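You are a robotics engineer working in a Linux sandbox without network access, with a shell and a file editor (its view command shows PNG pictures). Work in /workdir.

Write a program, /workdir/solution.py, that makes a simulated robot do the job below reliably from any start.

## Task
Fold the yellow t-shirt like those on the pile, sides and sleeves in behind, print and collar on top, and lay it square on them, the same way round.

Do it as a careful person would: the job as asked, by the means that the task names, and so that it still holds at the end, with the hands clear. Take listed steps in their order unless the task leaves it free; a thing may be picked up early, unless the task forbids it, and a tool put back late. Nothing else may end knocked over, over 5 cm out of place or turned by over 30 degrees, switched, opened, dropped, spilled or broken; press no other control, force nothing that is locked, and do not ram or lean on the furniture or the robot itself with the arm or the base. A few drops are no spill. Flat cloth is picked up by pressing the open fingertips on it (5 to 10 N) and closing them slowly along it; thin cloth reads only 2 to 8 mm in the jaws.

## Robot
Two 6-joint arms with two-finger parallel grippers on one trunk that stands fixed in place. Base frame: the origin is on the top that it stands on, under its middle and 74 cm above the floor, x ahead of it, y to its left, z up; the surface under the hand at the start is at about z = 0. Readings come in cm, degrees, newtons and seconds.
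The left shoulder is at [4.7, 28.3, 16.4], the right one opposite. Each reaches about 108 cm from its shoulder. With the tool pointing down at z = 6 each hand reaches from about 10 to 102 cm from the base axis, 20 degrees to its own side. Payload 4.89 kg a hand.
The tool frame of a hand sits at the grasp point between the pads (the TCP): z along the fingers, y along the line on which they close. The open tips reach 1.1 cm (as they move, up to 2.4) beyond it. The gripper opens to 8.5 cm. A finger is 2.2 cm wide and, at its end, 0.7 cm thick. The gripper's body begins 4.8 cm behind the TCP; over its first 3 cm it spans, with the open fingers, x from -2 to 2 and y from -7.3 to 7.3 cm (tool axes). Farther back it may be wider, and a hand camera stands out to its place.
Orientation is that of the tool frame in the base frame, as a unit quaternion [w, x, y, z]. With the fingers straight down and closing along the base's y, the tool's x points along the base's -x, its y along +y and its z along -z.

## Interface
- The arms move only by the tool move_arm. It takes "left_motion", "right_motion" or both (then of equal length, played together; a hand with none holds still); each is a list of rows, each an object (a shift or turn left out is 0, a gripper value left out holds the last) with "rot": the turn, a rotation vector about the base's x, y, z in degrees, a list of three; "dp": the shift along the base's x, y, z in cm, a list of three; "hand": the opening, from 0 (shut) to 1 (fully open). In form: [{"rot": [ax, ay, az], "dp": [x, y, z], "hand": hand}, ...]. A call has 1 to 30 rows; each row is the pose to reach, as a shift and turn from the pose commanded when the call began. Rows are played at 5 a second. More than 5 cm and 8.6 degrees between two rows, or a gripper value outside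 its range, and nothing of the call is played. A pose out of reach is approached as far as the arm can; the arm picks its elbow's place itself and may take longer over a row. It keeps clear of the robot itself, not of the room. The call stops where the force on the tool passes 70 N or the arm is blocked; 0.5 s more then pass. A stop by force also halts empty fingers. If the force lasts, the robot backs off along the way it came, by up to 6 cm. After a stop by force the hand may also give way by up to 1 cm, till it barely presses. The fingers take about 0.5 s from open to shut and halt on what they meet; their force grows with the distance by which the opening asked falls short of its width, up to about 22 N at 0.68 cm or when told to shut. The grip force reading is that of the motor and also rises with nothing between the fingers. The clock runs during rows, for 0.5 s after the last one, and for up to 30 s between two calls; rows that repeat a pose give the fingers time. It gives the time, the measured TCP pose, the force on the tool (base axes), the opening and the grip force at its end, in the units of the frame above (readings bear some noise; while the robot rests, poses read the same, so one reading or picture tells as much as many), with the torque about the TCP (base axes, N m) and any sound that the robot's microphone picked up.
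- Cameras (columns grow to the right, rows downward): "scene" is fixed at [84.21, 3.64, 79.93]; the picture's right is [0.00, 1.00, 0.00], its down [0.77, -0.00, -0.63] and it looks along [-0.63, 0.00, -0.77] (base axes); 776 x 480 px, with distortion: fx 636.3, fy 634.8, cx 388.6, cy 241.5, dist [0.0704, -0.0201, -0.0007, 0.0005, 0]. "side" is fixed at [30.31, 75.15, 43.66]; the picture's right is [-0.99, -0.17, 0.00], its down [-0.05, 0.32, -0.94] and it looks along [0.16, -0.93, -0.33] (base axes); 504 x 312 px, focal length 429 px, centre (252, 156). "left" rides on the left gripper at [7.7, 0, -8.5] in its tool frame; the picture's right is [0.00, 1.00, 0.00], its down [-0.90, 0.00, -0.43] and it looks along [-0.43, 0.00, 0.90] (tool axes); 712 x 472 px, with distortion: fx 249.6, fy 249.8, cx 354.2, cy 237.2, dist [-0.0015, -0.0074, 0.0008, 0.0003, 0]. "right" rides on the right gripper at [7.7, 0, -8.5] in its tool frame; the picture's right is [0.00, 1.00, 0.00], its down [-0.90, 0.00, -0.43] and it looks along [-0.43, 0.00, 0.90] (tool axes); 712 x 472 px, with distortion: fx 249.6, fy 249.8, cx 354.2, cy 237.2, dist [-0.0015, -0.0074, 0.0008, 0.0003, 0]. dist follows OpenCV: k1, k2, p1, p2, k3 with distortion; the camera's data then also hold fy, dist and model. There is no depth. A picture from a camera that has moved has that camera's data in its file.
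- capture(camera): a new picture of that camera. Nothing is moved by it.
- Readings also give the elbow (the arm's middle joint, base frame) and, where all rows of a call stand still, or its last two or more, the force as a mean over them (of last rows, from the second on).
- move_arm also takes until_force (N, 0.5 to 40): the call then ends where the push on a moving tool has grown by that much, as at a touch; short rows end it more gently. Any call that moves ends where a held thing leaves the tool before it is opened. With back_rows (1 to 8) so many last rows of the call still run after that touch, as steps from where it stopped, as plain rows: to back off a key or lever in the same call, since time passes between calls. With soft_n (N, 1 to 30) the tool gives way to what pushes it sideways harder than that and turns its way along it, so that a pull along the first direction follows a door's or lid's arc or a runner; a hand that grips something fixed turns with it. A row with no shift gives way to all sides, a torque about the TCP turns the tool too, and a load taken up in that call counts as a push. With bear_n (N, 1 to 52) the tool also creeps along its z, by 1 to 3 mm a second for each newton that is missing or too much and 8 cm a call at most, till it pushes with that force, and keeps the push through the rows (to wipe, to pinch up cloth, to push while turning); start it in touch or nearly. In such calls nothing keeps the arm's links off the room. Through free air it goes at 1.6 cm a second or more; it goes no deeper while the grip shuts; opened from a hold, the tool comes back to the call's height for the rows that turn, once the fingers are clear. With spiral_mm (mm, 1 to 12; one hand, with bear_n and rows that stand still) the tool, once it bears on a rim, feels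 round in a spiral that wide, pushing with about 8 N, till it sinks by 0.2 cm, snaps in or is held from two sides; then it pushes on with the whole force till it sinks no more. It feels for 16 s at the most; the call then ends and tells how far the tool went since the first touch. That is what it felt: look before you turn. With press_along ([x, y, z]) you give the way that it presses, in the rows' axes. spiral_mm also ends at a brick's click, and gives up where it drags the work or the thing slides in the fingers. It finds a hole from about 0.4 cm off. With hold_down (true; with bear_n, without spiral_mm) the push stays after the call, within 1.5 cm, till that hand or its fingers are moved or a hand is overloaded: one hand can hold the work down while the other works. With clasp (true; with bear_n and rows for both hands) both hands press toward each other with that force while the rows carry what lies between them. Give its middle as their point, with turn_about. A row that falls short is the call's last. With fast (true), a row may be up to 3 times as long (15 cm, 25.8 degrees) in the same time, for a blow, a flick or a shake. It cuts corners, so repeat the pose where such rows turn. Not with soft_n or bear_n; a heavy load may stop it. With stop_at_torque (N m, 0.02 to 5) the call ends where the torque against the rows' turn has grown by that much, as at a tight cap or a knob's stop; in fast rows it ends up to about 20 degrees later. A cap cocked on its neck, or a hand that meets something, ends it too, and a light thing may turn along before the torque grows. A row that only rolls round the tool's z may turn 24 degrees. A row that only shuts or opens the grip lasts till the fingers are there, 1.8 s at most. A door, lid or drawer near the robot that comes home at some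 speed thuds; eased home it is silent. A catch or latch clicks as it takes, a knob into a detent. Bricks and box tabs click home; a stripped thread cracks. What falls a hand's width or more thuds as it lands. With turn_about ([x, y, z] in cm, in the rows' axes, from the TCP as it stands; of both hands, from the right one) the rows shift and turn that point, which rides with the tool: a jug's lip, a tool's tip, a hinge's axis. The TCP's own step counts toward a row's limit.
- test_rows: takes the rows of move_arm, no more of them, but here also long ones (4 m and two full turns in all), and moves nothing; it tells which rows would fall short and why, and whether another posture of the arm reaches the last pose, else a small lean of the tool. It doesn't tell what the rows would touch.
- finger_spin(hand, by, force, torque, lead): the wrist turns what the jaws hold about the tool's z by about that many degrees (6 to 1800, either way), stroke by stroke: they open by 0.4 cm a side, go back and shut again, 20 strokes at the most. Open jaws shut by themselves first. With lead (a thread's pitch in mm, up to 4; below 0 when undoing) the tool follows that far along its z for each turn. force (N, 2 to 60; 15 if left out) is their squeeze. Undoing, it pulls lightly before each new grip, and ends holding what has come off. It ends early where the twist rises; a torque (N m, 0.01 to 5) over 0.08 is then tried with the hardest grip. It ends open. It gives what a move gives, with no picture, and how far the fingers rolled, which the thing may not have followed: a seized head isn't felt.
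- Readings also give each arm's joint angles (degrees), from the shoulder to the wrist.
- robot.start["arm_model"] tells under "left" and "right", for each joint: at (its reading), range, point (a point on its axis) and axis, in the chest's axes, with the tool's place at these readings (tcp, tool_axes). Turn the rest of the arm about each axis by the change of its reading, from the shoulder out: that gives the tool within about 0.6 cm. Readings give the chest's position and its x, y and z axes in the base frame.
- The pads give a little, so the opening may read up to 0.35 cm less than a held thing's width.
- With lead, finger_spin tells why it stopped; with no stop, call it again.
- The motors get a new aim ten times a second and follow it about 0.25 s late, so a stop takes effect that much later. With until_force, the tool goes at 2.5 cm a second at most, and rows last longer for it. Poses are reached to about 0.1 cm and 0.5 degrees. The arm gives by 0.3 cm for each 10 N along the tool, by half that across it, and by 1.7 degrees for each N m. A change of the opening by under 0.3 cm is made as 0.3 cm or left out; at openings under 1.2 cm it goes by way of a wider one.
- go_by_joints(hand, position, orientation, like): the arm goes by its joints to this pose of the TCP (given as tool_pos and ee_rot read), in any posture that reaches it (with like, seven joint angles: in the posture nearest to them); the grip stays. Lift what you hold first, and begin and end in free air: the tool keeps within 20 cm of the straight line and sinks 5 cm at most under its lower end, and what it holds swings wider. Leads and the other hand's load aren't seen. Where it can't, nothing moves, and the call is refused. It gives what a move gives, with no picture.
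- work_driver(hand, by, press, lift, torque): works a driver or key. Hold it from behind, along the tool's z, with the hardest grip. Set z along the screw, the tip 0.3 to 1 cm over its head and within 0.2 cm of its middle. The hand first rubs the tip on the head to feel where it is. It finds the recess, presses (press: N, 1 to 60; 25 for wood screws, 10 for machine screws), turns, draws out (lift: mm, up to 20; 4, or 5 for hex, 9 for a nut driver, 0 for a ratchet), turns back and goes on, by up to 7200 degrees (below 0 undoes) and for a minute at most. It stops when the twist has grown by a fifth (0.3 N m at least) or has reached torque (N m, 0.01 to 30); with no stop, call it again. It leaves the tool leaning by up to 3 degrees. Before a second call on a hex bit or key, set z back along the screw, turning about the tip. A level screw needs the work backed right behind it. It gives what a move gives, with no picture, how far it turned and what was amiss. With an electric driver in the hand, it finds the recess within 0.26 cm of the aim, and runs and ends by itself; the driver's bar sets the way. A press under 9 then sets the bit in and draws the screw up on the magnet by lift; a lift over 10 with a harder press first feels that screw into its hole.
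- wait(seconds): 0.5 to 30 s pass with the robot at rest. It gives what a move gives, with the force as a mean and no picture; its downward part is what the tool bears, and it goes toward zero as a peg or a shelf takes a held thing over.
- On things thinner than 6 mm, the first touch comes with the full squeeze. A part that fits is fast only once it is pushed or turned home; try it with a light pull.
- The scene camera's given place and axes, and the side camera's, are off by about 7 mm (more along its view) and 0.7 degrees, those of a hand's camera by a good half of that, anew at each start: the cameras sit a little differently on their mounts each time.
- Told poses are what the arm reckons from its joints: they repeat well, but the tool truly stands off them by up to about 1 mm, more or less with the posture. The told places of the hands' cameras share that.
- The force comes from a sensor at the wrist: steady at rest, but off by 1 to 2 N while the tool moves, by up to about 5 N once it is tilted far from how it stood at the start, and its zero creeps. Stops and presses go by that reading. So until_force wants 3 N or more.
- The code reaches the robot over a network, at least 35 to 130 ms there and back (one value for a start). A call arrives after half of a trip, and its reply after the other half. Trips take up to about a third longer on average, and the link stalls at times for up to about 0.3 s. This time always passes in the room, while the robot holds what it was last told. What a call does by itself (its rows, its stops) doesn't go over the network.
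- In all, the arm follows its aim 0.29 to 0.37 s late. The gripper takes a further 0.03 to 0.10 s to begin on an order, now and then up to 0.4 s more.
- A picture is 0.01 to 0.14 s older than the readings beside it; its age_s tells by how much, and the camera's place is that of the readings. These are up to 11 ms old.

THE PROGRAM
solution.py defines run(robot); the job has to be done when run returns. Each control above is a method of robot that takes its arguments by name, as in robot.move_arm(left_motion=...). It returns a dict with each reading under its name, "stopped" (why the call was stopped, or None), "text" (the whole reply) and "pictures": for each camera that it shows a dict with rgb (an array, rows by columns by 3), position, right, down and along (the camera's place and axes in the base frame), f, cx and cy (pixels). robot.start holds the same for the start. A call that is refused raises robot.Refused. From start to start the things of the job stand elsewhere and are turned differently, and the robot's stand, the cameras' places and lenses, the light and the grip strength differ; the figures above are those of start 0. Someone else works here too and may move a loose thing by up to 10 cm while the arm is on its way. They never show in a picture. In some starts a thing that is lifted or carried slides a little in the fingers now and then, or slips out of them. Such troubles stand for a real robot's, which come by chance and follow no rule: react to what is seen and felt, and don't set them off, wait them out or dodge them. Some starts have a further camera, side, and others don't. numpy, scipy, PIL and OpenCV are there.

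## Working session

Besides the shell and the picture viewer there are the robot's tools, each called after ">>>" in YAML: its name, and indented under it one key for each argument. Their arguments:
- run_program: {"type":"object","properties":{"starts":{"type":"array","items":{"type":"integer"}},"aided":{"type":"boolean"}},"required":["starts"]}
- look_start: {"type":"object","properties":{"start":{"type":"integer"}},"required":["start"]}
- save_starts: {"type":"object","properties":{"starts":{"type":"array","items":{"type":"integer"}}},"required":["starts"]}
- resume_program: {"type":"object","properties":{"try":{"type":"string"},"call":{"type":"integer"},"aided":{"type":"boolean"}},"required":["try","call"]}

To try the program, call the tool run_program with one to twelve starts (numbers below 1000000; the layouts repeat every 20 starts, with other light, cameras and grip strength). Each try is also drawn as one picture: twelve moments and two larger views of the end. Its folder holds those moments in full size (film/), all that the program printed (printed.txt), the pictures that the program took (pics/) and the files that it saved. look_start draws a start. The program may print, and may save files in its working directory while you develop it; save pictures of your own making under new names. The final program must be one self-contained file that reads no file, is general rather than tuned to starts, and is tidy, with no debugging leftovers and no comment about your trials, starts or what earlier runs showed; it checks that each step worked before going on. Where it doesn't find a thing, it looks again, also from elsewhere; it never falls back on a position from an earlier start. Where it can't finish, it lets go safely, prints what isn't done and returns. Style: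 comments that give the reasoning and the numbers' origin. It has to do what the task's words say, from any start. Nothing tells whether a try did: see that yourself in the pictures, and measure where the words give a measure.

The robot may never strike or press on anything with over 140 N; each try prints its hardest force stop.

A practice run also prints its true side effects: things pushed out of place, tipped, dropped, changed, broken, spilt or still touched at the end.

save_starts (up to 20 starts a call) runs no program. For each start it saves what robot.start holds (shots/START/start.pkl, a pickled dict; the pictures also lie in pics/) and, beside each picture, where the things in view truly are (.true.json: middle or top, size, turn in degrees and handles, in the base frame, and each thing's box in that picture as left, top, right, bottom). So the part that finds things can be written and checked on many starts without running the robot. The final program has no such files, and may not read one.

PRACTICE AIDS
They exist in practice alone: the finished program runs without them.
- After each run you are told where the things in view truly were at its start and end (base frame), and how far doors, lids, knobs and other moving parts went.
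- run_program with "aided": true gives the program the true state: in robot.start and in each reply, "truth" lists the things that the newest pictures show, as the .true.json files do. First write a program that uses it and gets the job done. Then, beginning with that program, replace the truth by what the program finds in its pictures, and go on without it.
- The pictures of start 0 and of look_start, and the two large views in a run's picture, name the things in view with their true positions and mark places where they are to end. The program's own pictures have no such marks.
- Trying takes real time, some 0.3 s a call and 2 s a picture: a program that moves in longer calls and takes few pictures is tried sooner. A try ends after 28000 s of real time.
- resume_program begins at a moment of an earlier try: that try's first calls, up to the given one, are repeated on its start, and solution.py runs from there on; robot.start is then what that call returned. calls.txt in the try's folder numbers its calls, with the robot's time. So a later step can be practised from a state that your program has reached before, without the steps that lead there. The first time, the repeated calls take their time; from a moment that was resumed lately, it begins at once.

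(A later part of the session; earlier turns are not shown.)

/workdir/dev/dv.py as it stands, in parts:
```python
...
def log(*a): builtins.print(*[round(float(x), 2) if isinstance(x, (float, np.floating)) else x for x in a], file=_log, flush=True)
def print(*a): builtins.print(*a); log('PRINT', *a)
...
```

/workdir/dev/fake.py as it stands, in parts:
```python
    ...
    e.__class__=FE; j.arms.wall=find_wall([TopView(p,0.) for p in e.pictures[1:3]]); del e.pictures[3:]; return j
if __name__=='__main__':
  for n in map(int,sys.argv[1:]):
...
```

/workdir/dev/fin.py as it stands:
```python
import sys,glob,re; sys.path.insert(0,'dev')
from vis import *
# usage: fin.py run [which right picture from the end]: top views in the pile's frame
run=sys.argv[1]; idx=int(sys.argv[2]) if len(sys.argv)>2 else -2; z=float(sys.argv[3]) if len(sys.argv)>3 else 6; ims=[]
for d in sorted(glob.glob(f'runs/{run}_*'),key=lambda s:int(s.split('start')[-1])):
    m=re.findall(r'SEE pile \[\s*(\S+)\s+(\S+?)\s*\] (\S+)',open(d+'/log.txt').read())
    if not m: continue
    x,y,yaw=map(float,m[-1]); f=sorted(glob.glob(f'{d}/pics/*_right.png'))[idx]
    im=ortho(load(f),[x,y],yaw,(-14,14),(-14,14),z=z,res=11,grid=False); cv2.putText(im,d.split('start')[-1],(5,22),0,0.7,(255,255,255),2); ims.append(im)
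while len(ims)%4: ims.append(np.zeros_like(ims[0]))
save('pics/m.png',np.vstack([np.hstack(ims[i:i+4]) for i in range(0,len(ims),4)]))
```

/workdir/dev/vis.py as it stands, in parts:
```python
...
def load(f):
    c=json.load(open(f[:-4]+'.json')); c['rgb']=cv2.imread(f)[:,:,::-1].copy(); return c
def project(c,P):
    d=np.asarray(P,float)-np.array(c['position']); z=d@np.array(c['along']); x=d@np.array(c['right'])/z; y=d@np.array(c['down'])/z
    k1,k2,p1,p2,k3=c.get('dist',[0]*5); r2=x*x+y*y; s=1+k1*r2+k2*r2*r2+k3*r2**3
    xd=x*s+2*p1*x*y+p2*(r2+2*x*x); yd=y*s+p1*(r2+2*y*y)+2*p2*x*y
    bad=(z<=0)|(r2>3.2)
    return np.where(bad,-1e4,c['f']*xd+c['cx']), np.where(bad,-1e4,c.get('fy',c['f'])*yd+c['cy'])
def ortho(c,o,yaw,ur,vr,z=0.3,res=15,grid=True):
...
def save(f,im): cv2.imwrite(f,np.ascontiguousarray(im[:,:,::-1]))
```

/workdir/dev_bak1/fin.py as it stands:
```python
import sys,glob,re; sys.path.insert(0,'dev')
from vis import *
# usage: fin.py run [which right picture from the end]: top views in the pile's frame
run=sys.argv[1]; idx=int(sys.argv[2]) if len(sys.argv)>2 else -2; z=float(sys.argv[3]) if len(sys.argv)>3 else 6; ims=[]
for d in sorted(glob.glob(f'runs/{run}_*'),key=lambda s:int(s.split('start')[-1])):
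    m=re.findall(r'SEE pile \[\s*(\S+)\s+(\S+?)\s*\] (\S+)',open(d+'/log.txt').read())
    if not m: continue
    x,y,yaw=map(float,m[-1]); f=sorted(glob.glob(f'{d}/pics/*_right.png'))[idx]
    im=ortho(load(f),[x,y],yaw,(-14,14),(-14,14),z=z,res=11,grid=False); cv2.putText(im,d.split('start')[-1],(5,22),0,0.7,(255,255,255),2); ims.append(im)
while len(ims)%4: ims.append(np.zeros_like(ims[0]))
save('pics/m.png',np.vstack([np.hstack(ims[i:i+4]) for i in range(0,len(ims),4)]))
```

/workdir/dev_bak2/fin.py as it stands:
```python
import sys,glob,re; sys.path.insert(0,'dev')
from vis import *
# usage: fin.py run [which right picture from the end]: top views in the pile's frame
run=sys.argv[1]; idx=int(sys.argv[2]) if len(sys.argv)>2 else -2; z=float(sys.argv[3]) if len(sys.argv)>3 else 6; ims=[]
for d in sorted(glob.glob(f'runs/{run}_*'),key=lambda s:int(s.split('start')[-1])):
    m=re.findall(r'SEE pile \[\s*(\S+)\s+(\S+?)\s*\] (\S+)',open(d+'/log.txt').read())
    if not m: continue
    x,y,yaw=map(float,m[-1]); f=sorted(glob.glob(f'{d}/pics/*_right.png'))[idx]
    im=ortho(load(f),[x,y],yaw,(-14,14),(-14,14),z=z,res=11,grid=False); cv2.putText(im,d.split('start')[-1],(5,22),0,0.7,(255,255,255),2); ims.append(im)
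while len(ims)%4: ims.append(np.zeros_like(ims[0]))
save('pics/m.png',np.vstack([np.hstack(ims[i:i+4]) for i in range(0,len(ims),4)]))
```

>>> run_program:
  starts: [400,403,404,406,408,410,411,412,413,414,415,419]
  aided: false

```text
start 400: the program ran to its end; ended at 172 s after 102 calls; force stops 0; side effects: none; picture: runs/034_start400/film.png
truly, at the start (base frame, cm): yellow t-shirt middle [39.6, 5.7, 0.2], its own corners (two of the hem, then the upper outer ends) [[22.8, -13.4, 0.2], [16.3, 16.0, 0.3], [44.5, 30.4, 0.3], [54.4, -14.6, 0.3]], the middle of its top edge [57.2, 9.6, 0.2], 100% lying open; folded yellow t-shirt middle [42.8, -33.2, 3.0], turned -118.0 degrees; folded yellow t-shirt middle [42.5, -34.0, 1.0], turned -121.0 degrees
truly, at the end (base frame, cm): yellow t-shirt middle [42.3, -33.0, 5.5], its own corners (two of the hem, then the upper outer ends) [[52.6, -32.9, 4.8], [47.6, -41.0, 5.4], [45.4, -27.2, 7.1], [43.1, -38.8, 5.5]], the middle of its top edge [50.2, -38.0, 5.0], 25% lying open; folded yellow t-shirt middle [42.8, -33.2, 3.0], turned -118.0 degrees; folded yellow t-shirt middle [42.5, -34.0, 1.0], turned -121.0 degrees
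The shirt lies folded on the pile.

start 403: the program ran to its end; ended at 217 s after 115 calls; force stops 0; side effects: none; picture: runs/034_start403/film.png
truly, at the start (base frame, cm): yellow t-shirt middle [33.3, -5.9, 0.2], its own corners (two of the hem, then the upper outer ends) [[13.4, -21.8, 0.2], [12.2, 8.3, 0.3], [42.4, 17.5, 0.3], [44.3, -28.5, 0.3]], the middle of its top edge [51.3, -5.1, 0.2], 100% lying open; silk primula pot middle [64.0, 47.8, 6.5], turned -90.0 degrees; folded yellow t-shirt middle [33.2, -44.9, 3.0], turned -63.0 degrees; folded yellow t-shirt middle [34.0, -45.1, 1.0], turned -66.0 degrees
truly, at the end (base frame, cm): yellow t-shirt middle [33.1, -44.9, 5.5], its own corners (two of the hem, then the upper outer ends) [[38.5, -35.7, 5.1], [42.9, -45.9, 5.4], [33.5, -41.4, 5.9], [36.3, -45.6, 4.8]], the middle of its top edge [40.9, -41.5, 4.8], 27% lying open; folded yellow t-shirt middle [33.2, -44.9, 3.0], turned -63.0 degrees; folded yellow t-shirt middle [34.0, -45.1, 1.0], turned -66.0 degrees
The shirt lies folded on the pile.

start 404: the program ran to its end; ended at 453 s after 147 calls; force stops 0; side effects: none; picture: runs/034_start404/film.png
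truly, at the start (base frame, cm): yellow t-shirt middle [25.2, 6.8, 0.2], its own corners (two of the hem, then the upper outer ends) [[0.8, 14.1, 0.2], [24.8, 32.3, 0.3], [49.6, 12.7, 0.3], [12.9, -15.1, 0.3]], the middle of its top edge [36.0, -7.5, 0.2], 100% lying open
truly, at the end (base frame, cm): yellow t-shirt middle [-16.7, -8.5, 5.9], its own corners (two of the hem, then the upper outer ends) [[-6.3, -9.1, 6.6], [-10.9, -18.1, 4.5], [-13.9, -6.5, 6.0], [-15.7, -13.2, 6.2]], the middle of its top edge [-9.6, -13.0, 6.1], 23% lying open; folded yellow t-shirt middle [-16.3, -8.8, 3.0], turned -116.0 degrees; folded yellow t-shirt middle [-15.8, -9.4, 1.0], turned -118.0 degrees
The shirt lies folded on the pile.

start 406: the program ran to its end; ended at 317 s after 128 calls; force stops 0; side effects: none; picture: runs/034_start406/film.png
truly, at the start (base frame, cm): yellow t-shirt middle [28.9, 3.7, 0.2], its own corners (two of the hem, then the upper outer ends) [[7.2, 17.0, 0.2], [35.1, 28.3, 0.3], [54.0, 3.0, 0.3], [11.4, -14.4, 0.3]], the middle of its top edge [35.7, -13.0, 0.2], 100% lying open; silk primula pot middle [82.6, 13.3, 6.5], turned -135.0 degrees; silk primula pot middle [101.1, 31.9, 6.5], turned -135.0 degrees
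truly, at the end (base frame, cm): yellow t-shirt middle [-9.0, -20.8, 5.7], its own corners (two of the hem, then the upper outer ends) [[-1.1, -25.7, 5.0], [-8.4, -30.2, 4.9], [-6.1, -20.0, 5.8], [-10.2, -24.4, 5.7]], the middle of its top edge [-4.3, -28.3, 4.6], 24% lying open; folded yellow t-shirt middle [-8.8, -21.0, 3.0], turned -145.0 degrees; folded yellow t-shirt middle [-9.1, -21.7, 1.0], turned -148.0 degrees
The shirt lies folded on the pile.

start 408: the program ran to its end; ended at 175 s after 103 calls; force stops 0; side effects: none; picture: runs/034_start408/film.png
truly, at the start (base frame, cm): yellow t-shirt middle [38.3, 2.0, 0.2], its own corners (two of the hem, then the upper outer ends) [[20.2, -15.9, 0.2], [15.8, 13.9, 0.3], [44.9, 26.2, 0.3], [51.6, -19.3, 0.3]], the middle of its top edge [56.1, 4.6, 0.2], 100% lying open; silk primula pot middle [74.0, 52.8, 6.5], turned -90.0 degrees; folded yellow t-shirt middle [27.9, -30.0, 3.0], turned -54.0 degrees; folded yellow t-shirt middle [28.6, -30.6, 1.0], turned -57.0 degrees
truly, at the end (base frame, cm): yellow t-shirt middle [27.8, -30.4, 5.5], its own corners (two of the hem, then the upper outer ends) [[32.0, -21.8, 5.0], [37.3, -29.2, 5.1], [27.1, -26.1, 5.9], [32.4, -32.0, 5.5]], the middle of its top edge [35.2, -25.5, 4.8], 26% lying open; folded yellow t-shirt middle [27.9, -30.0, 3.0], turned -54.0 degrees; folded yellow t-shirt middle [28.6, -30.6, 1.0], turned -57.0 degrees
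The shirt lies folded on the pile.

start 410: the program ran to its end; ended at 177 s after 103 calls; force stops 0; side effects: none; picture: runs/034_start410/film.png
truly, at the start (base frame, cm): yellow t-shirt middle [42.0, 3.9, 0.2], its own corners (two of the hem, then the upper outer ends) [[28.0, -17.3, 0.2], [17.6, 10.9, 0.3], [43.6, 29.0, 0.3], [59.5, -14.3, 0.3]], the middle of its top edge [59.0, 10.1, 0.2], 100% lying open; folded yellow t-shirt middle [51.5, -39.5, 3.0], turned -110.0 degrees; silk primula pot middle [74.0, 52.8, 6.5], turned -90.0 degrees; folded yellow t-shirt middle [51.5, -40.4, 1.0], turned -112.0 degrees
truly, at the end (base frame, cm): yellow t-shirt middle [50.9, -39.7, 5.5], its own corners (two of the hem, then the upper outer ends) [[61.0, -38.8, 5.0], [57.9, -47.4, 5.7], [54.3, -36.3, 6.2], [52.2, -43.9, 5.0]], the middle of its top edge [59.5, -42.9, 4.8], 25% lying open; folded yellow t-shirt middle [51.5, -39.5, 3.0], turned -110.0 degrees; folded yellow t-shirt middle [51.5, -40.4, 1.0], turned -112.0 degrees
The shirt lies folded on the pile.

start 411: the program ran to its end; ended at 188 s after 115 calls; force stops 0; side effects: none; picture: runs/034_start411/film.png
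truly, at the start (base frame, cm): yellow t-shirt middle [30.5, -2.8, 0.2], its own corners (two of the hem, then the upper outer ends) [[8.1, -14.9, 0.2], [12.2, 14.9, 0.3], [43.6, 18.7, 0.3], [37.4, -26.9, 0.3]], the middle of its top edge [48.3, -5.2, 0.2], 100% lying open; folded yellow t-shirt middle [39.1, -39.0, 3.0], turned -99.0 degrees; folded yellow t-shirt middle [39.5, -39.8, 1.0], turned -101.0 degrees; silk primula pot middle [69.0, 47.8, 6.5], turned -90.0 degrees
truly, at the end (base frame, cm): yellow t-shirt middle [38.8, -39.4, 5.5], its own corners (two of the hem, then the upper outer ends) [[47.5, -37.1, 5.0], [47.0, -44.6, 5.4], [41.3, -35.4, 5.9], [40.4, -43.4, 5.7]], the middle of its top edge [48.1, -41.0, 5.8], 26% lying open; folded yellow t-shirt middle [39.1, -39.0, 3.0], turned -99.0 degrees; folded yellow t-shirt middle [39.5, -39.8, 1.0], turned -101.0 degrees
The shirt lies folded on the pile.

start 412: the program ran to its end; ended at 197 s after 115 calls; force stops 0; side effects: none; picture: runs/034_start412/film.png
truly, at the start (base frame, cm): yellow t-shirt middle [40.7, 9.4, 0.2], its own corners (two of the hem, then the upper outer ends) [[16.9, 0.3, 0.2], [24.9, 29.4, 0.2], [56.6, 28.9, 0.3], [44.3, -15.5, 0.3]], the middle of its top edge [58.0, 4.6, 0.2], 100% lying open; silk primula pot middle [74.0, 57.8, 6.5], turned -90.0 degrees
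truly, at the end (base frame, cm): yellow t-shirt middle [27.0, -23.9, 5.5], its own corners (two of the hem, then the upper outer ends) [[36.7, -23.8, 5.3], [31.8, -33.0, 5.2], [30.7, -22.8, 6.0], [28.6, -27.3, 4.6]], the middle of its top edge [35.0, -28.3, 4.9], 26% lying open; folded yellow t-shirt middle [27.3, -23.9, 3.0], turned -117.0 degrees; folded yellow t-shirt middle [27.1, -24.8, 1.0], turned -120.0 degrees
The shirt lies folded on the pile.

start 413: the program ran to its end; ended at 193 s after 115 calls; force stops 0; side effects: none; picture: runs/034_start413/film.png
truly, at the start (base frame, cm): yellow t-shirt middle [32.6, -3.3, 0.2], its own corners (two of the hem, then the upper outer ends) [[10.5, -15.9, 0.2], [14.0, 14.1, 0.3], [45.3, 18.5, 0.3], [40.0, -27.3, 0.3]], the middle of its top edge [50.5, -5.3, 0.2], 100% lying open; folded yellow t-shirt middle [34.9, -45.0, 3.0], turned -83.0 degrees; folded yellow t-shirt middle [35.6, -45.2, 1.0], turned -85.0 degrees; silk primula pot middle [69.0, 42.8, 6.5], turned -90.0 degrees
truly, at the end (base frame, cm): yellow t-shirt middle [34.5, -45.2, 5.5], its own corners (two of the hem, then the upper outer ends) [[42.3, -39.6, 5.3], [43.6, -48.3, 5.0], [36.0, -41.5, 5.5], [38.0, -47.6, 5.2]], the middle of its top edge [43.6, -44.3, 4.9], 25% lying open; folded yellow t-shirt middle [34.9, -45.0, 3.0], turned -83.0 degrees; folded yellow t-shirt middle [35.6, -45.2, 1.0], turned -85.0 degrees
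The shirt lies folded on the pile.

start 414: the program ran to its end; ended at 194 s after 114 calls; force stops 0; side effects: none; picture: runs/034_start414/film.png
truly, at the start (base frame, cm): yellow t-shirt middle [31.1, -8.3, 0.2], its own corners (two of the hem, then the upper outer ends) [[12.5, -25.7, 0.2], [9.0, 4.2, 0.3], [38.4, 15.7, 0.3], [43.8, -30.0, 0.3]], the middle of its top edge [49.0, -6.2, 0.2], 100% lying open; silk primula pot middle [69.0, 42.8, 6.5], turned -90.0 degrees
truly, at the end (base frame, cm): yellow t-shirt middle [25.6, -45.6, 5.5], its own corners (two of the hem, then the upper outer ends) [[35.9, -45.3, 5.1], [31.0, -53.4, 5.0], [28.6, -45.2, 5.8], [28.4, -48.8, 4.6]], the middle of its top edge [33.7, -49.0, 4.8], 27% lying open; folded yellow t-shirt middle [25.9, -45.5, 3.0], turned -116.0 degrees; folded yellow t-shirt middle [25.7, -46.4, 1.0], turned -118.0 degrees
The shirt lies folded on the pile.

start 415: the program ran to its end; ended at 194 s after 115 calls; force stops 0; side effects: none; picture: runs/034_start415/film.png
truly, at the start (base frame, cm): yellow t-shirt middle [36.2, -1.4, 0.2], its own corners (two of the hem, then the upper outer ends) [[15.9, -16.7, 0.2], [15.5, 13.4, 0.3], [46.0, 21.7, 0.3], [46.6, -24.3, 0.3]], the middle of its top edge [54.2, -1.2, 0.2], 100% lying open; folded yellow t-shirt middle [49.0, -37.8, 3.0], turned -102.0 degrees; folded yellow t-shirt middle [49.3, -38.6, 1.0], turned -105.0 degrees; silk primula pot middle [74.0, 52.8, 6.5], turned -90.0 degrees
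truly, at the end (base frame, cm): yellow t-shirt middle [48.6, -37.7, 5.4], its own corners (two of the hem, then the upper outer ends) [[57.6, -35.7, 5.7], [56.2, -44.7, 5.0], [50.9, -33.6, 5.5], [50.1, -42.0, 5.1]], the middle of its top edge [57.5, -40.3, 4.9], 26% lying open; folded yellow t-shirt middle [49.0, -37.8, 3.0], turned -102.0 degrees; folded yellow t-shirt middle [49.3, -38.6, 1.0], turned -105.0 degrees
The shirt lies folded on the pile.

start 419: the program ran to its end; ended at 175 s after 102 calls; force stops 0; side effects: none; picture: runs/034_start419/film.png
truly, at the start (base frame, cm): yellow t-shirt middle [43.7, -3.6, 0.2], its own corners (two of the hem, then the upper outer ends) [[21.1, -15.3, 0.2], [25.8, 14.5, 0.3], [57.2, 17.6, 0.3], [50.1, -27.9, 0.3]], the middle of its top edge [61.5, -6.4, 0.2], 100% lying open; folded yellow t-shirt middle [51.0, -43.9, 3.0], turned -61.0 degrees; folded yellow t-shirt middle [51.7, -44.1, 1.0], turned -64.0 degrees; silk primula pot middle [74.0, 47.8, 6.5], turned -90.0 degrees
truly, at the end (base frame, cm): yellow t-shirt middle [50.9, -44.2, 5.6], its own corners (two of the hem, then the upper outer ends) [[54.7, -35.5, 4.9], [60.5, -44.8, 5.2], [51.5, -40.8, 5.7], [54.2, -44.1, 4.7]], the middle of its top edge [59.0, -40.1, 5.3], 27% lying open; folded yellow t-shirt middle [51.0, -43.9, 3.0], turned -61.0 degrees; folded yellow t-shirt middle [51.7, -44.1, 1.0], turned -64.0 degrees
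The shirt lies folded on the pile.
```

```bash
cd /workdir; sed -i 's/res=11,/res=14,/' dev/fin.py; python3 dev/fin.py 034 -1; grep -E "unclear|VETO|POOR|PUT BACK|MOVED|TROUBLE|SEE shirt_on|SEE turned|cpu" runs/034_*/log.txt | cut -c1-150
```

```text
runs/034_start400/log.txt:   SEE turned_shirt [45.45  5.86] -36.47 18.14 16.26 0.37 0.97 1.0
runs/034_start400/log.txt:   SEE shirt_on_the_pile [ 42.64 -33.31] -28.99 17.36 15.92 0.51 0.97 1.0
runs/034_start400/log.txt:real 1342.57 cpu 7.22
runs/034_start403/log.txt:   TROUBLE in move a move was stopped: stopped in row 4 (right hand): the held thing left the tool; the commanded pose is no
runs/034_start403/log.txt:   SEE turned_shirt [42.84 -1.72] 44.87 17.82 18.11 0.16 0.97 1.0
runs/034_start403/log.txt:   SEE shirt_on_the_pile [ 33.27 -44.7 ] 26.7 17.48 18.34 0.23 0.96 1.0
runs/034_start403/log.txt:real 1364.42 cpu 28.95
runs/034_start404/log.txt:   TROUBLE in move a move was stopped: stopped in row 4 (right hand): the held thing left the tool; the commanded pose is no
runs/034_start404/log.txt:   SEE turned_shirt [40.39 15.54] 29.03 17.86 18.13 0.31 0.97 0.99
runs/034_start404/log.txt:   SEE shirt_on_the_pile [-16.1   -8.57] -26.44 17.26 16.06 0.46 0.95 0.97
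runs/034_start404/log.txt:real 1984.92 cpu 243.8
runs/034_start406/log.txt:   TROUBLE in move a move was stopped: stopped in row 4 (right hand): the held thing left the tool; the commanded pose is no
runs/034_start406/log.txt:   SEE turned_shirt [36.5   9.22] 4.95 18.0 17.07 0.37 0.98 1.0
runs/034_start406/log.txt:   SEE shirt_on_the_pile [ -9.05 -21.03] -55.1 17.18 17.86 0.46 0.95 0.95
runs/034_start406/log.txt:real 1657.89 cpu 118.62
runs/034_start408/log.txt:   TROUBLE in move a move was stopped: stopped in row 3 (right hand): the held thing left the tool; the commanded pose is no
runs/034_start408/log.txt:   SEE turned_shirt [45.68  3.34] 42.58 17.84 17.1 0.34 0.98 1.0
runs/034_start408/log.txt:   SEE shirt_on_the_pile [ 27.99 -30.41] 34.98 17.06 17.5 0.54 0.97 1.0
runs/034_start408/log.txt:real 1215.05 cpu 7.57
runs/034_start410/log.txt:   TROUBLE in move a move was stopped: stopped in row 4 (right hand): the held thing left the tool; the commanded pose is no
runs/034_start410/log.txt:   SEE turned_shirt [47.8   6.14] -21.84 17.94 16.96 0.27 0.98 1.0
runs/034_start410/log.txt:   SEE shirt_on_the_pile [ 51.32 -39.63] -20.14 17.29 17.23 0.44 0.97 1.0
runs/034_start410/log.txt:real 1328.09 cpu 7.57
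runs/034_start411/log.txt:   TROUBLE in move a move was stopped: stopped in row 4 (right hand): the held thing left the tool; the commanded pose is no
runs/034_start411/log.txt:   SEE turned_shirt [45.03 -3.5 ] -0.31 17.51 16.91 0.91 0.98 1.0
runs/034_start411/log.txt:   SEE shirt_on_the_pile [ 39.17 -39.55] -9.6 17.73 17.1 0.53 0.97 1.0
runs/034_start411/log.txt:real 1364.88 cpu 9.19
runs/034_start412/log.txt:   TROUBLE in move a move was stopped: stopped in row 4 (right hand): the held thing left the tool; the commanded pose is no
runs/034_start412/log.txt:   SEE turned_shirt [52.28  8.04] -32.34 18.37 17.3 0.37 0.97 1.0
runs/034_start412/log.txt:   SEE shirt_on_the_pile [ 27.44 -24.04] -29.71 17.6 17.59 0.4 0.96 1.0
runs/034_start412/log.txt:real 1400.01 cpu 8.34
runs/034_start413/log.txt:   TROUBLE in move a move was stopped: stopped in row 4 (right hand): the held thing left the tool; the commanded pose is no
runs/034_start413/log.txt:   SEE turned_shirt [46.02 -6.07] 4.51 18.03 16.92 0.29 0.97 1.0
runs/034_start413/log.txt:   SEE shirt_on_the_pile [ 34.96 -45.2 ] 6.79 17.23 17.3 0.49 0.97 1.0
runs/034_start413/log.txt:real 1387.88 cpu 8.98
runs/034_start414/log.txt:   SEE turned_shirt [46.75 -7.03] -28.4 17.87 17.62 0.61 0.98 1.0
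runs/034_start414/log.txt:   SEE shirt_on_the_pile [ 25.9  -45.92] -27.0 17.3 17.93 0.8 0.97 0.97
runs/034_start414/log.txt:real 1320.62 cpu 10.23
runs/034_start415/log.txt:   TROUBLE in move a move was stopped: stopped in row 4 (right hand): the held thing left the tool; the commanded pose is no
runs/034_start415/log.txt:   SEE turned_shirt [45.77  0.06] -18.4 18.15 17.04 0.38 0.97 1.0
runs/034_start415/log.txt:   SEE shirt_on_the_pile [ 48.99 -37.93] -11.5 17.44 17.34 0.54 0.97 1.0
runs/034_start415/log.txt:real 1353.63 cpu 8.17
runs/034_start419/log.txt:   SEE turned_shirt [51.88 -5.38] 40.53 17.99 17.69 0.29 0.97 1.0
runs/034_start419/log.txt:   SEE shirt_on_the_pile [ 51.06 -44.09] 30.92 17.29 18.2 0.43 0.96 1.0
runs/034_start419/log.txt:real 1273.47 cpu 7.48
```

View /workdir/pics/m.png

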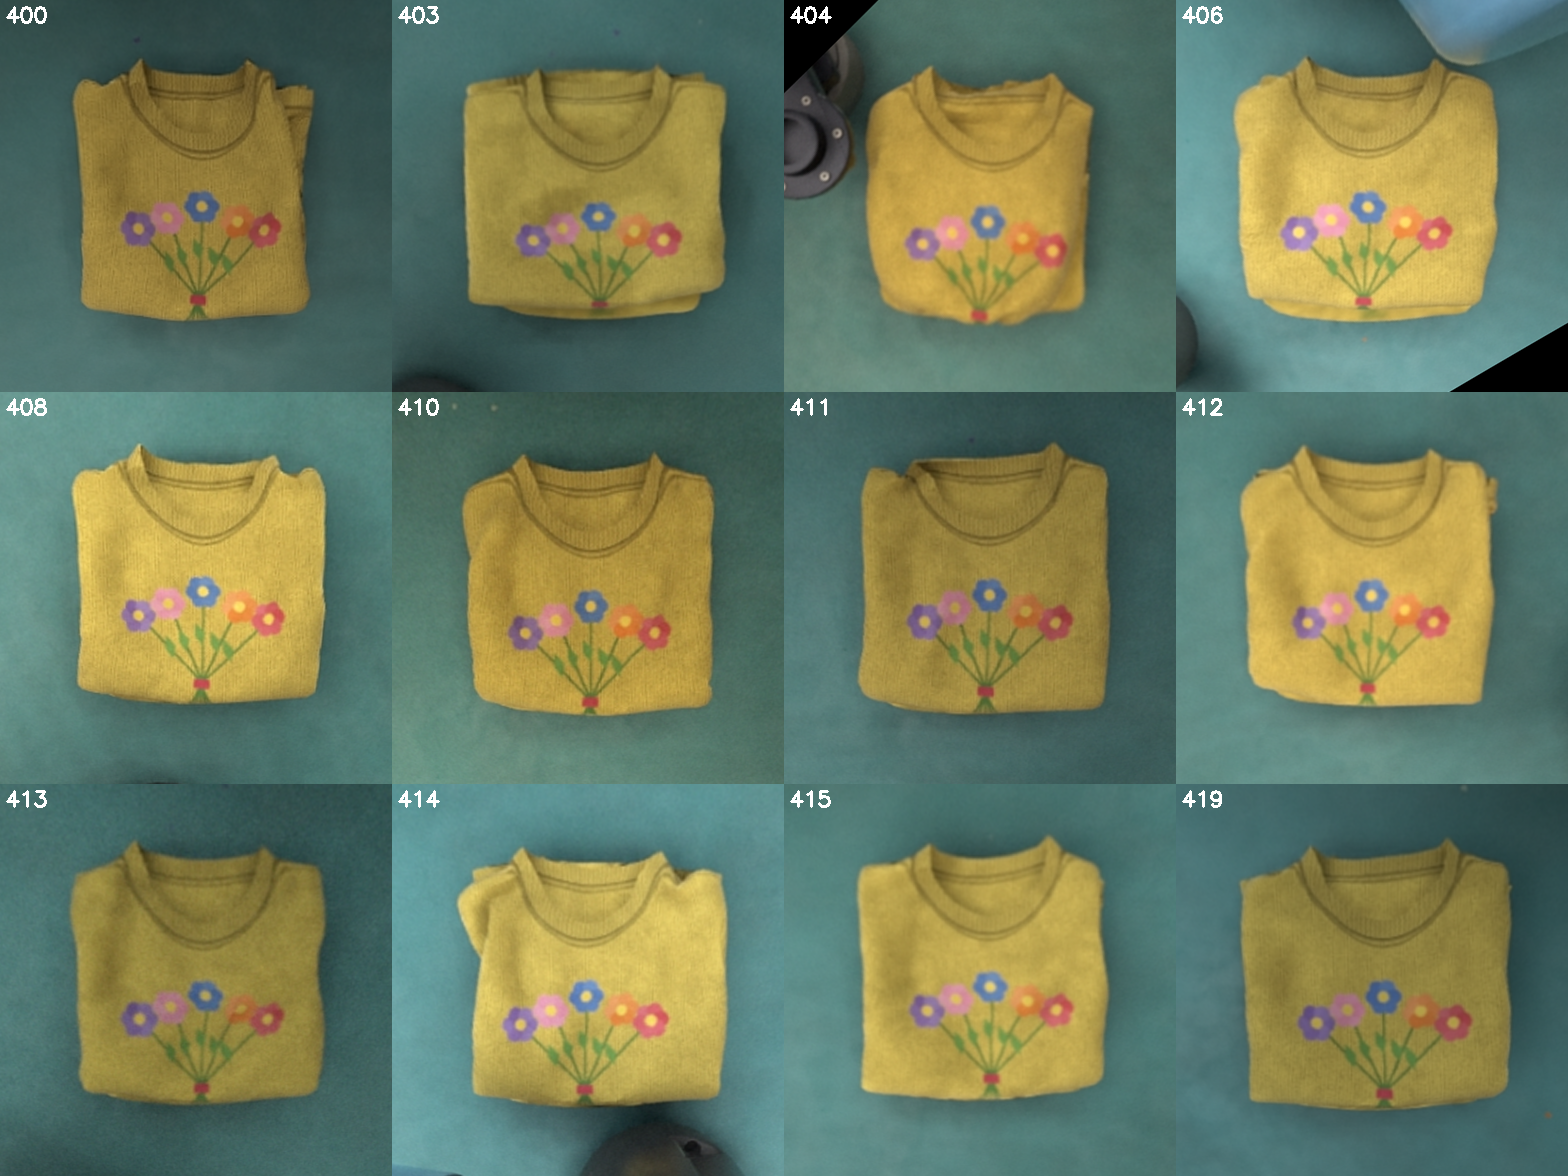

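```bash
cd /workdir; cat > dev/k8.py <<'E'
import sys,glob,re; sys.path.insert(0,'dev')
from vis import *
ims=[]
for n in sys.argv[2:]:
    d=f'runs/{sys.argv[1]}_start{n}'; t=open(d+'/log.txt').read()
    x,y,yaw=map(float,re.findall(r'SEE pile \[\s*(\S+)\s+(\S+?)\s*\] (\S+)',t)[-1]); e=np.array(re.findall(r'error \[(.*)\]',t)[0].split(),float)
    fs=sorted(glob.glob(f'{d}/pics/*_right.png')); row=[]
    for f,z in ((fs[3],3.3),(fs[-1],5.5)):
        p=load(f); a=np.arctan2(p['right'][1],p['right'][0]); R=np.array([[np.cos(a),-np.sin(a),0],[np.sin(a),np.cos(a),0],[0,0,1]]); p['position']=p['position']-R@e
        im=ortho(p,[x,y],yaw,(-13,13),(-13,13),z=z,res=15,grid=False)
        cv2.rectangle(im,(int((13-9)*15),int((13-9.95)*15)),(int((13+9)*15),int((13+9.95)*15)),(255,255,255),1)
        cv2.putText(im,n,(5,22),0,0.7,(255,255,255),2); row.append(im)
    ims.append(np.vstack(row))
save('pics/m.png',np.hstack(ims))
E
python3 dev/k8.py 034 400 403 404 410; grep -h "SEE pile\|SEE strip\|SEE folded\|error" runs/034_start40[034]/log.txt runs/034_start410/log.txt; python3 -c "
import json
for n in (0,3,10):
  for c in ('scene','side'):
    try: print([ (o['size'],o.get('foot_top_z')) for o in json.load(open(f'shots/{n}/pics/000_{c}.true.json'))['things'] if 'folded' in o['name']])
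    except Exception as e: print(e)"
```

```text
   error [ 0.18  0.04 -0.08]
   SEE pile [ 42.4  -33.18] -28.9 18.0 16.39 0.33 0.95 1.0
   SEE strip [37.75  5.04] 12.31 38.19 16.74 0.68 0.97 1.0
   SEE folded_shirt [46.19  6.96] 12.16 20.32 17.24 0.49 0.96 1.0
   SEE folded_shirt [44.74  5.84] 147.62 20.04 17.12 0.51 0.96 1.0
   SEE pile [ 42.43 -33.23] -29.02 18.05 16.45 0.29 0.95 1.0
   error [-0.65  0.2  -0.12]
   SEE pile [ 33.09 -45.06] 26.38 18.07 16.58 0.33 0.95 1.0
   SEE strip [37.55 -2.89] 2.55 37.97 18.14 0.69 0.99 1.0
   SEE folded_shirt [46.29 -2.67] 2.16 19.75 18.51 0.69 0.98 1.0
   SEE folded_shirt [41.95 -3.02] 226.8 19.89 18.18 0.51 0.97 1.0
   SEE pile [ 33.04 -45.11] 26.41 18.11 16.59 0.24 0.95 1.0
   error [-0.05 -0.42 -0.98]
   SEE pile [-16.72  -9.11] -27.0 18.14 16.73 0.38 0.95 1.0
   SEE strip [35.39  9.77] -44.6 38.02 17.88 0.5 0.98 1.0
   SEE strip [33.19 11.92] 17.73 38.17 17.75 0.63 0.98 1.0
   SEE folded_shirt [41.52 14.19] 16.67 19.72 18.43 0.61 0.97 1.0
   SEE folded_shirt [39.1 15. ] 207.44 19.89 17.73 0.61 0.96 1.0
   SEE pile [-16.41  -8.89] -26.63 18.07 16.41 0.32 0.95 1.0
   error [-0.03  0.27  0.04]
   SEE pile [ 51.04 -39.46] -20.16 17.97 16.37 0.35 0.95 1.0
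   SEE strip [39.95  3.76] 21.46 38.12 17.14 0.56 0.98 1.0
   SEE folded_shirt [48.2   7.02] 19.75 19.42 17.36 0.57 0.98 1.0
   SEE folded_shirt [47.87  6.32] 157.66 19.11 17.24 0.54 0.98 1.0
   SEE pile [ 51.14 -39.46] -20.65 17.96 16.41 0.31 0.95 1.0
[([18.0, 19.9, 2.0], [2.0, 4.1]), ([18.0, 19.9, 2.0], [-0.2, 2.2])]
[([18.0, 19.9, 2.0], [2.0, 4.1]), ([18.0, 19.9, 2.0], [-0.2, 2.2])]
[([18.0, 19.9, 2.0], [2.0, 4.1]), ([18.0, 19.9, 2.0], [-0.2, 2.2])]
[([18.0, 19.9, 2.0], [2.0, 4.1]), ([18.0, 19.9, 2.0], [-0.2, 2.2])]
[([18.0, 19.9, 2.0], [2.0, 4.1]), ([18.0, 19.9, 2.0], [-0.2, 2.2])]
[([18.0, 19.9, 2.0], [2.0, 4.1]), ([18.0, 19.9, 2.0], [-0.2, 2.2])]
```

View /workdir/pics/m.png

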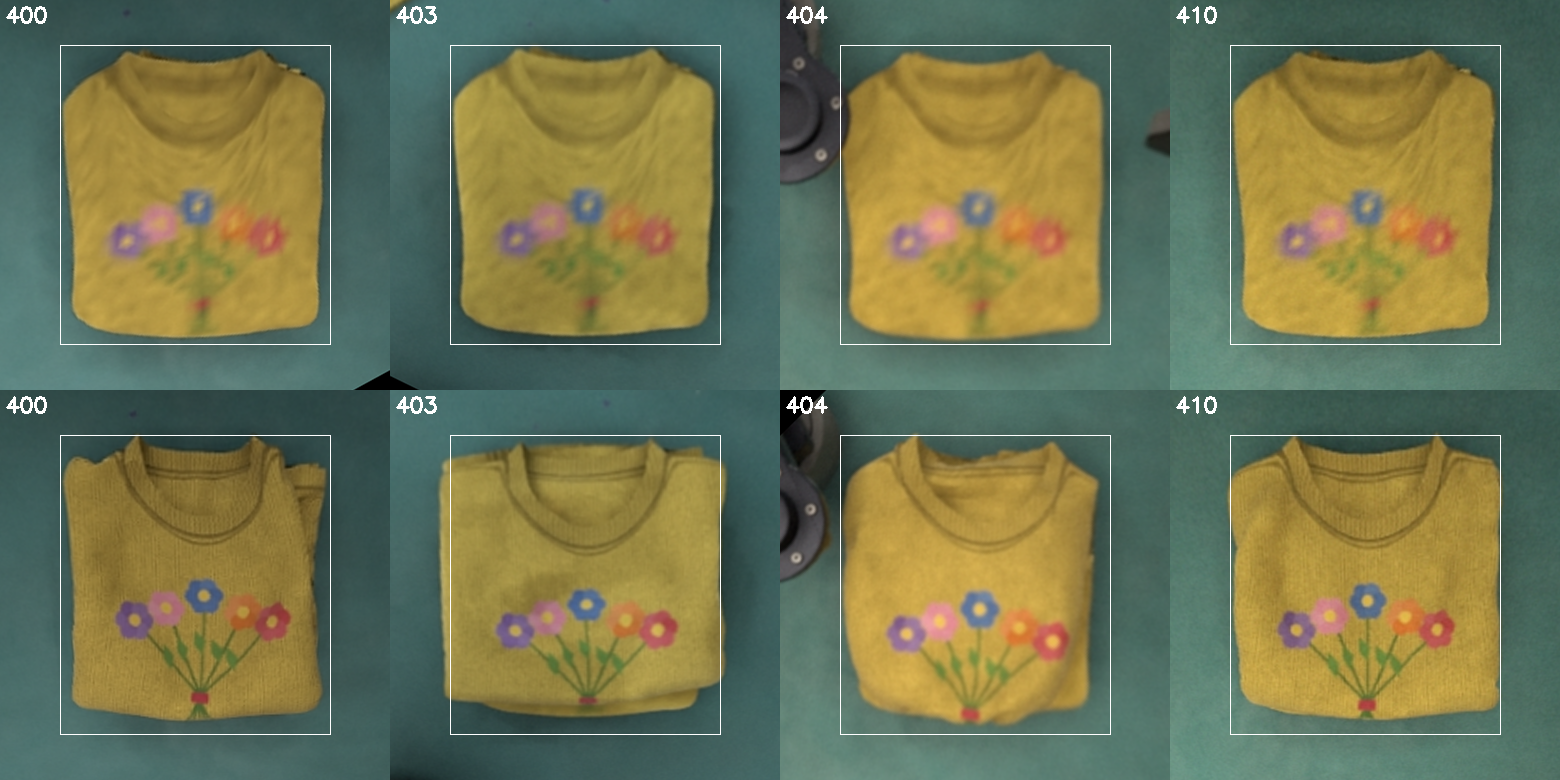

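```bash
cd /workdir; cat > dev/k9.py <<'E'
import sys,glob,re; sys.path.insert(0,'dev')
from vis import *
def looks(d):
    # the right pictures taken by look_down: those without a left picture just before them
    fs=sorted(glob.glob(f'{d}/pics/*_right.png'))[1:]; ls={int(f.split('/')[-1][:3]) for f in glob.glob(f'{d}/pics/*_left.png')}
    return [f for f in fs if int(f.split('/')[-1][:3])-1 not in ls and load(f)['position'][2]>33]
def fixed(f,t):
    e=np.array(re.findall(r'error \[(.*)\]',t)[0].split(),float)
    p=load(f); a=np.arctan2(p['right'][1],p['right'][0]); R=np.array([[np.cos(a),-np.sin(a),0],[np.sin(a),np.cos(a),0],[0,0,1]]); p['position']=p['position']-R@e; return p
def sees(d):
    t=open(d+'/log.txt').read(); s=re.findall(r'SEE (\w+) \[\s*(\S+)\s+(\S+?)\s*\] (\S+)',t); fs=looks(d)
    s=[(k,float(x),float(y),float(a)) for k,x,y,a in s]
    return t,list(zip(s[::-1],fs[::-1]))[::-1]
if __name__=='__main__':
  ims=[]
  for n in sys.argv[2:]:
    d=f'runs/{sys.argv[1]}_start{n}'; t,s=sees(d); row=[]
    for name,z in (('folded_shirt',1.5),('turned_shirt',1.5),('shirt_on_the_pile',5.5)):
        c=[q for q in s if q[0][0]==name]
        if not c: row.append(np.zeros((312,312,3),'u1')); continue
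        (k,x,y,a),f=c[-1]; im=ortho(fixed(f,t),[x,y],a,(-12,12),(-12,12),z=z,res=13,grid=True); cv2.putText(im,n,(25,35),0,0.7,(255,255,255),2); row.append(im)
    ims.append(np.vstack(row))
  save('pics/m.png',np.hstack(ims))
E
python3 dev/k9.py 034 400 403 406 410 411 419
```

```text
(no output)
```

View /workdir/pics/m.png

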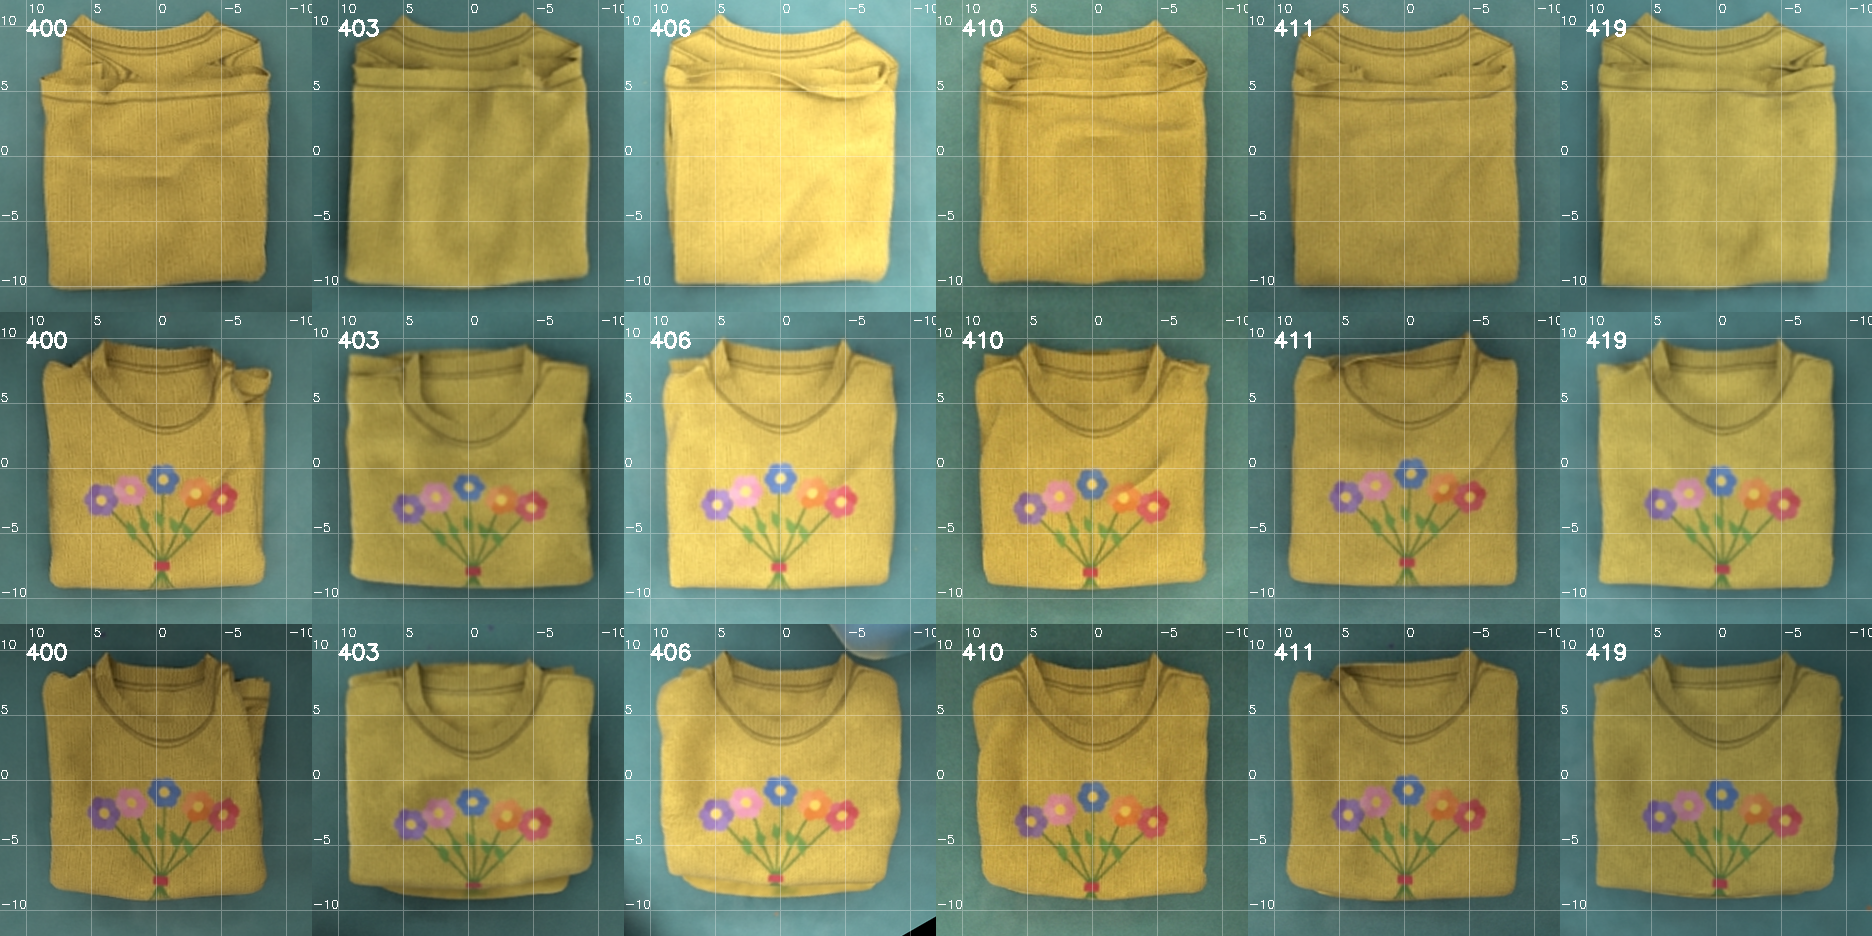

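```bash
cd /workdir; ls runs/034_start403/pics | grep png | tail -22 | tr '\n' ' '; tail -42 runs/034_start403/calls.txt | cut -c1-110; sed -n '/SEE folded_shirt/,$p' runs/034_start403/log.txt | cut -c1-220 | tail -32
```

```text
047_right.png 052_left.png 053_right.png 063_right.png 068_left.png 069_right.png 079_right.png 083_left.png 084_right.png 095_right.png 100_left.png 101_right.png 107_right.png 109_right.png 111_right.png 116_right.png 120_right.png 124_left.png 125_right.png 134_left.png 135_right.png 141_right.png 74 148.0 s move_arm
75 149.1 s wait
76 149.2 s capture
77 155.0 s move_arm
78 155.1 s test_rows
79 156.1 s wait
80 156.2 s capture
81 156.3 s capture
82 157.6 s move_arm
83 158.8 s move_arm
84 162.2 s move_arm
85 164.9 s move_arm
86 165.0 s capture
87 167.1 s move_arm
88 167.2 s capture
89 171.5 s move_arm
90 171.6 s capture
91 175.3 s move_arm
92 179.5 s move_arm
93 180.5 s wait
94 180.6 s capture
95 183.9 s move_arm
96 184.9 s wait
97 185.0 s capture
98 192.1 s move_arm
99 192.1 s test_rows
100 193.2 s wait
101 193.3 s capture
102 193.3 s capture
103 194.7 s move_arm
104 195.8 s move_arm
105 198.6 s move_arm
106 200.3 s move_arm
107 205.1 s move_arm
108 206.1 s wait
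109 206.2 s capture
110 206.3 s capture
111 207.6 s move_arm
112 210.3 s move_arm
113 215.9 s move_arm
114 217.0 s wait
115 217.0 s capture
   TROUBLE in move a move was stopped: stopped in row 4 (right hand): the held thing left the tool; the commanded pose is now the measured one
[144.9] slide | l [28.  36.1 22.1 -0.1] F[ 0.1 -0.3 -0.4] w2.84 | r [ 42.   -2.9  12.1 -25.7] F[ 0.1 -0.3  0.3] w8.47
[148.0] travel | l [28.  36.  22.  -0.1] F[ 0.1 -0.2 -0.5] w2.84 | r [46.5  1.1 24.1 42.3] F[-0.4 -0.1 -0.1] w8.47
   SEE folded_shirt [41.95 -3.02] 226.8 19.89 18.18 0.51 0.97 1.0
   grip 0 (30, -8, 180) (40, 8, 0)
[155.0] travel | l [ 31.8  -3.5   6.  -43. ] F[0.9 2.2 1.9] w8.03 | r [ 42.1 -13.1   6.  137. ] F[-0.2  0.   0.1] w8.21
   allowed 2.4
[157.6] press | l [ 32.   -3.5   1.7 -43.1] F[1.  1.8 1.4] w8.03 | r [ 42.1 -13.1   1.6 136.5] F[-0.1 -0.6  0.2] w8.21
[158.8] press | l [ 31.7  -3.6   0.6 -43.1] F[-1.4 -0.3  6.4] w8.21 | r [ 41.9 -13.2   0.6 136.8] F[-2.9 -1.7  5.5] w8.32
[162.2] pinch | l [ 34.2  -1.3   0.7 -43.2] F[ 1.1  0.  10.9] w0.79 | r [ 44.4 -10.7   0.4 136.8] F[ 0.3  0.4 15. ] w0.84
[164.9] handle | l [ 40.2   5.6  18.3 -43.3] F[-0.2 -0.3 -0.7] w0.77 | r [ 50.3  -4.2  18.  136.8] F[-0.3  0.1  0. ] w0.77
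[167.1] handle | l [ 28.6  -7.   18.6 -43.3] F[ 0.4  0.1 -0.3] w0.77 | r [ 38.9 -16.6  18.6 136.8] F[0.  0.7 0.8] w0.77
[171.5] handle | l [ 40.9   6.    1.3 -43.1] F[-1.4 -1.2  2.5] w0.73 | r [ 51.   -3.7   1.4 136.7] F[0.4 0.8 5.8] w0.77
[175.3] let_go | l [ 44.1   9.5  11.9 -43. ] F[0. 0. 0.] w2.84 | r [ 54.3  -0.1  11.9 136.8] F[ 0.5 -0.2  0. ] w2.88
[179.5] travel | l [28.  36.1 21.9  0.1] F[ 0.5 -0.6 -0.6] w2.84 | r [ 38.6 -42.4  24.2  26.3] F[0.2 1.  0.4] w8.51
   SEE pile [ 33.04 -45.11] 26.41 18.11 16.59 0.24 0.95 1.0
[183.9] travel | l [28.  36.  22.1  0.1] F[-0.3  0.2 -0.4] w2.84 | r [46.1  1.4 24.1 46.7] F[0.  0.1 0.5] w8.51
   SEE turned_shirt [42.84 -1.72] 44.87 17.82 18.11 0.16 0.97 1.0
   grip 0 (40, -16, 180) (40, 8, 0)
[192.1] travel | l [  38.5    4.3    7.  -140.3] F[-2.8 -0.7 -2.2] w5.87 | r [48.9 -6.   6.9 47.6] F[0.9 0.4 0.1] w5.83
   allowed 0.54
[194.7] press | l [  38.5    4.3    2.7 -140.3] F[-2.6 -1.2 -2.5] w5.87 | r [48.8 -6.1  2.5 47.6] F[ 1.4  0.6 -0.2] w5.83
[195.8] press | l [  38.4    4.5    1.6 -140.2] F[-3.1  1.   0.8] w5.96 | r [48.9 -6.1  1.5 47.5] F[ 0.7 -1.9  3.4] w5.87
[198.6] pinch | l [  39.9    3.     0.9 -140.4] F[-5.9  2.7  6.3] w0.84 | r [47.5 -4.6  0.8 47.1] F[ 3.3 -1.4  6.7] w0.77
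[200.3] handle | l [  39.9    2.9   11.  -140.6] F[-3.  -1.2 -3.6] w0.77 | r [47.3 -4.6 11.  47.8] F[ 0.8  0.  -1. ] w0.73
[205.1] handle | l [  31.6  -39.7   11.3 -159.5] F[-3.  -0.6 -3.2] w0.77 | r [ 36.5 -49.5  11.2  29.5] F[ 1.6  0.1 -1.1] w0.68
[207.6] handle | l [  31.3  -38.9    5.6 -159.3] F[-2.2 -2.  -2.1] w0.79 | r [ 36.9 -50.2   5.5  29.6] F[1.7 0.8 1.1] w0.73
[210.3] let_go | l [  29.7  -34.7   13.4 -159.4] F[-2.4 -0.9 -3.2] w2.97 | r [ 39.1 -54.1  13.2  29.1] F[ 0.6 -0.2 -1.1] w2.88
[215.9] travel | l [28.  36.  22.   0.1] F[0.  0.3 0.2] w2.97 | r [ 38.5 -42.3  24.2  26.7] F[ 0.1 -0.2  0.8] w8.32
   SEE shirt_on_the_pile [ 33.27 -44.7 ] 26.7 17.48 18.34 0.23 0.96 1.0
PRINT The shirt lies folded on the pile.
real 1364.42 cpu 28.95
```

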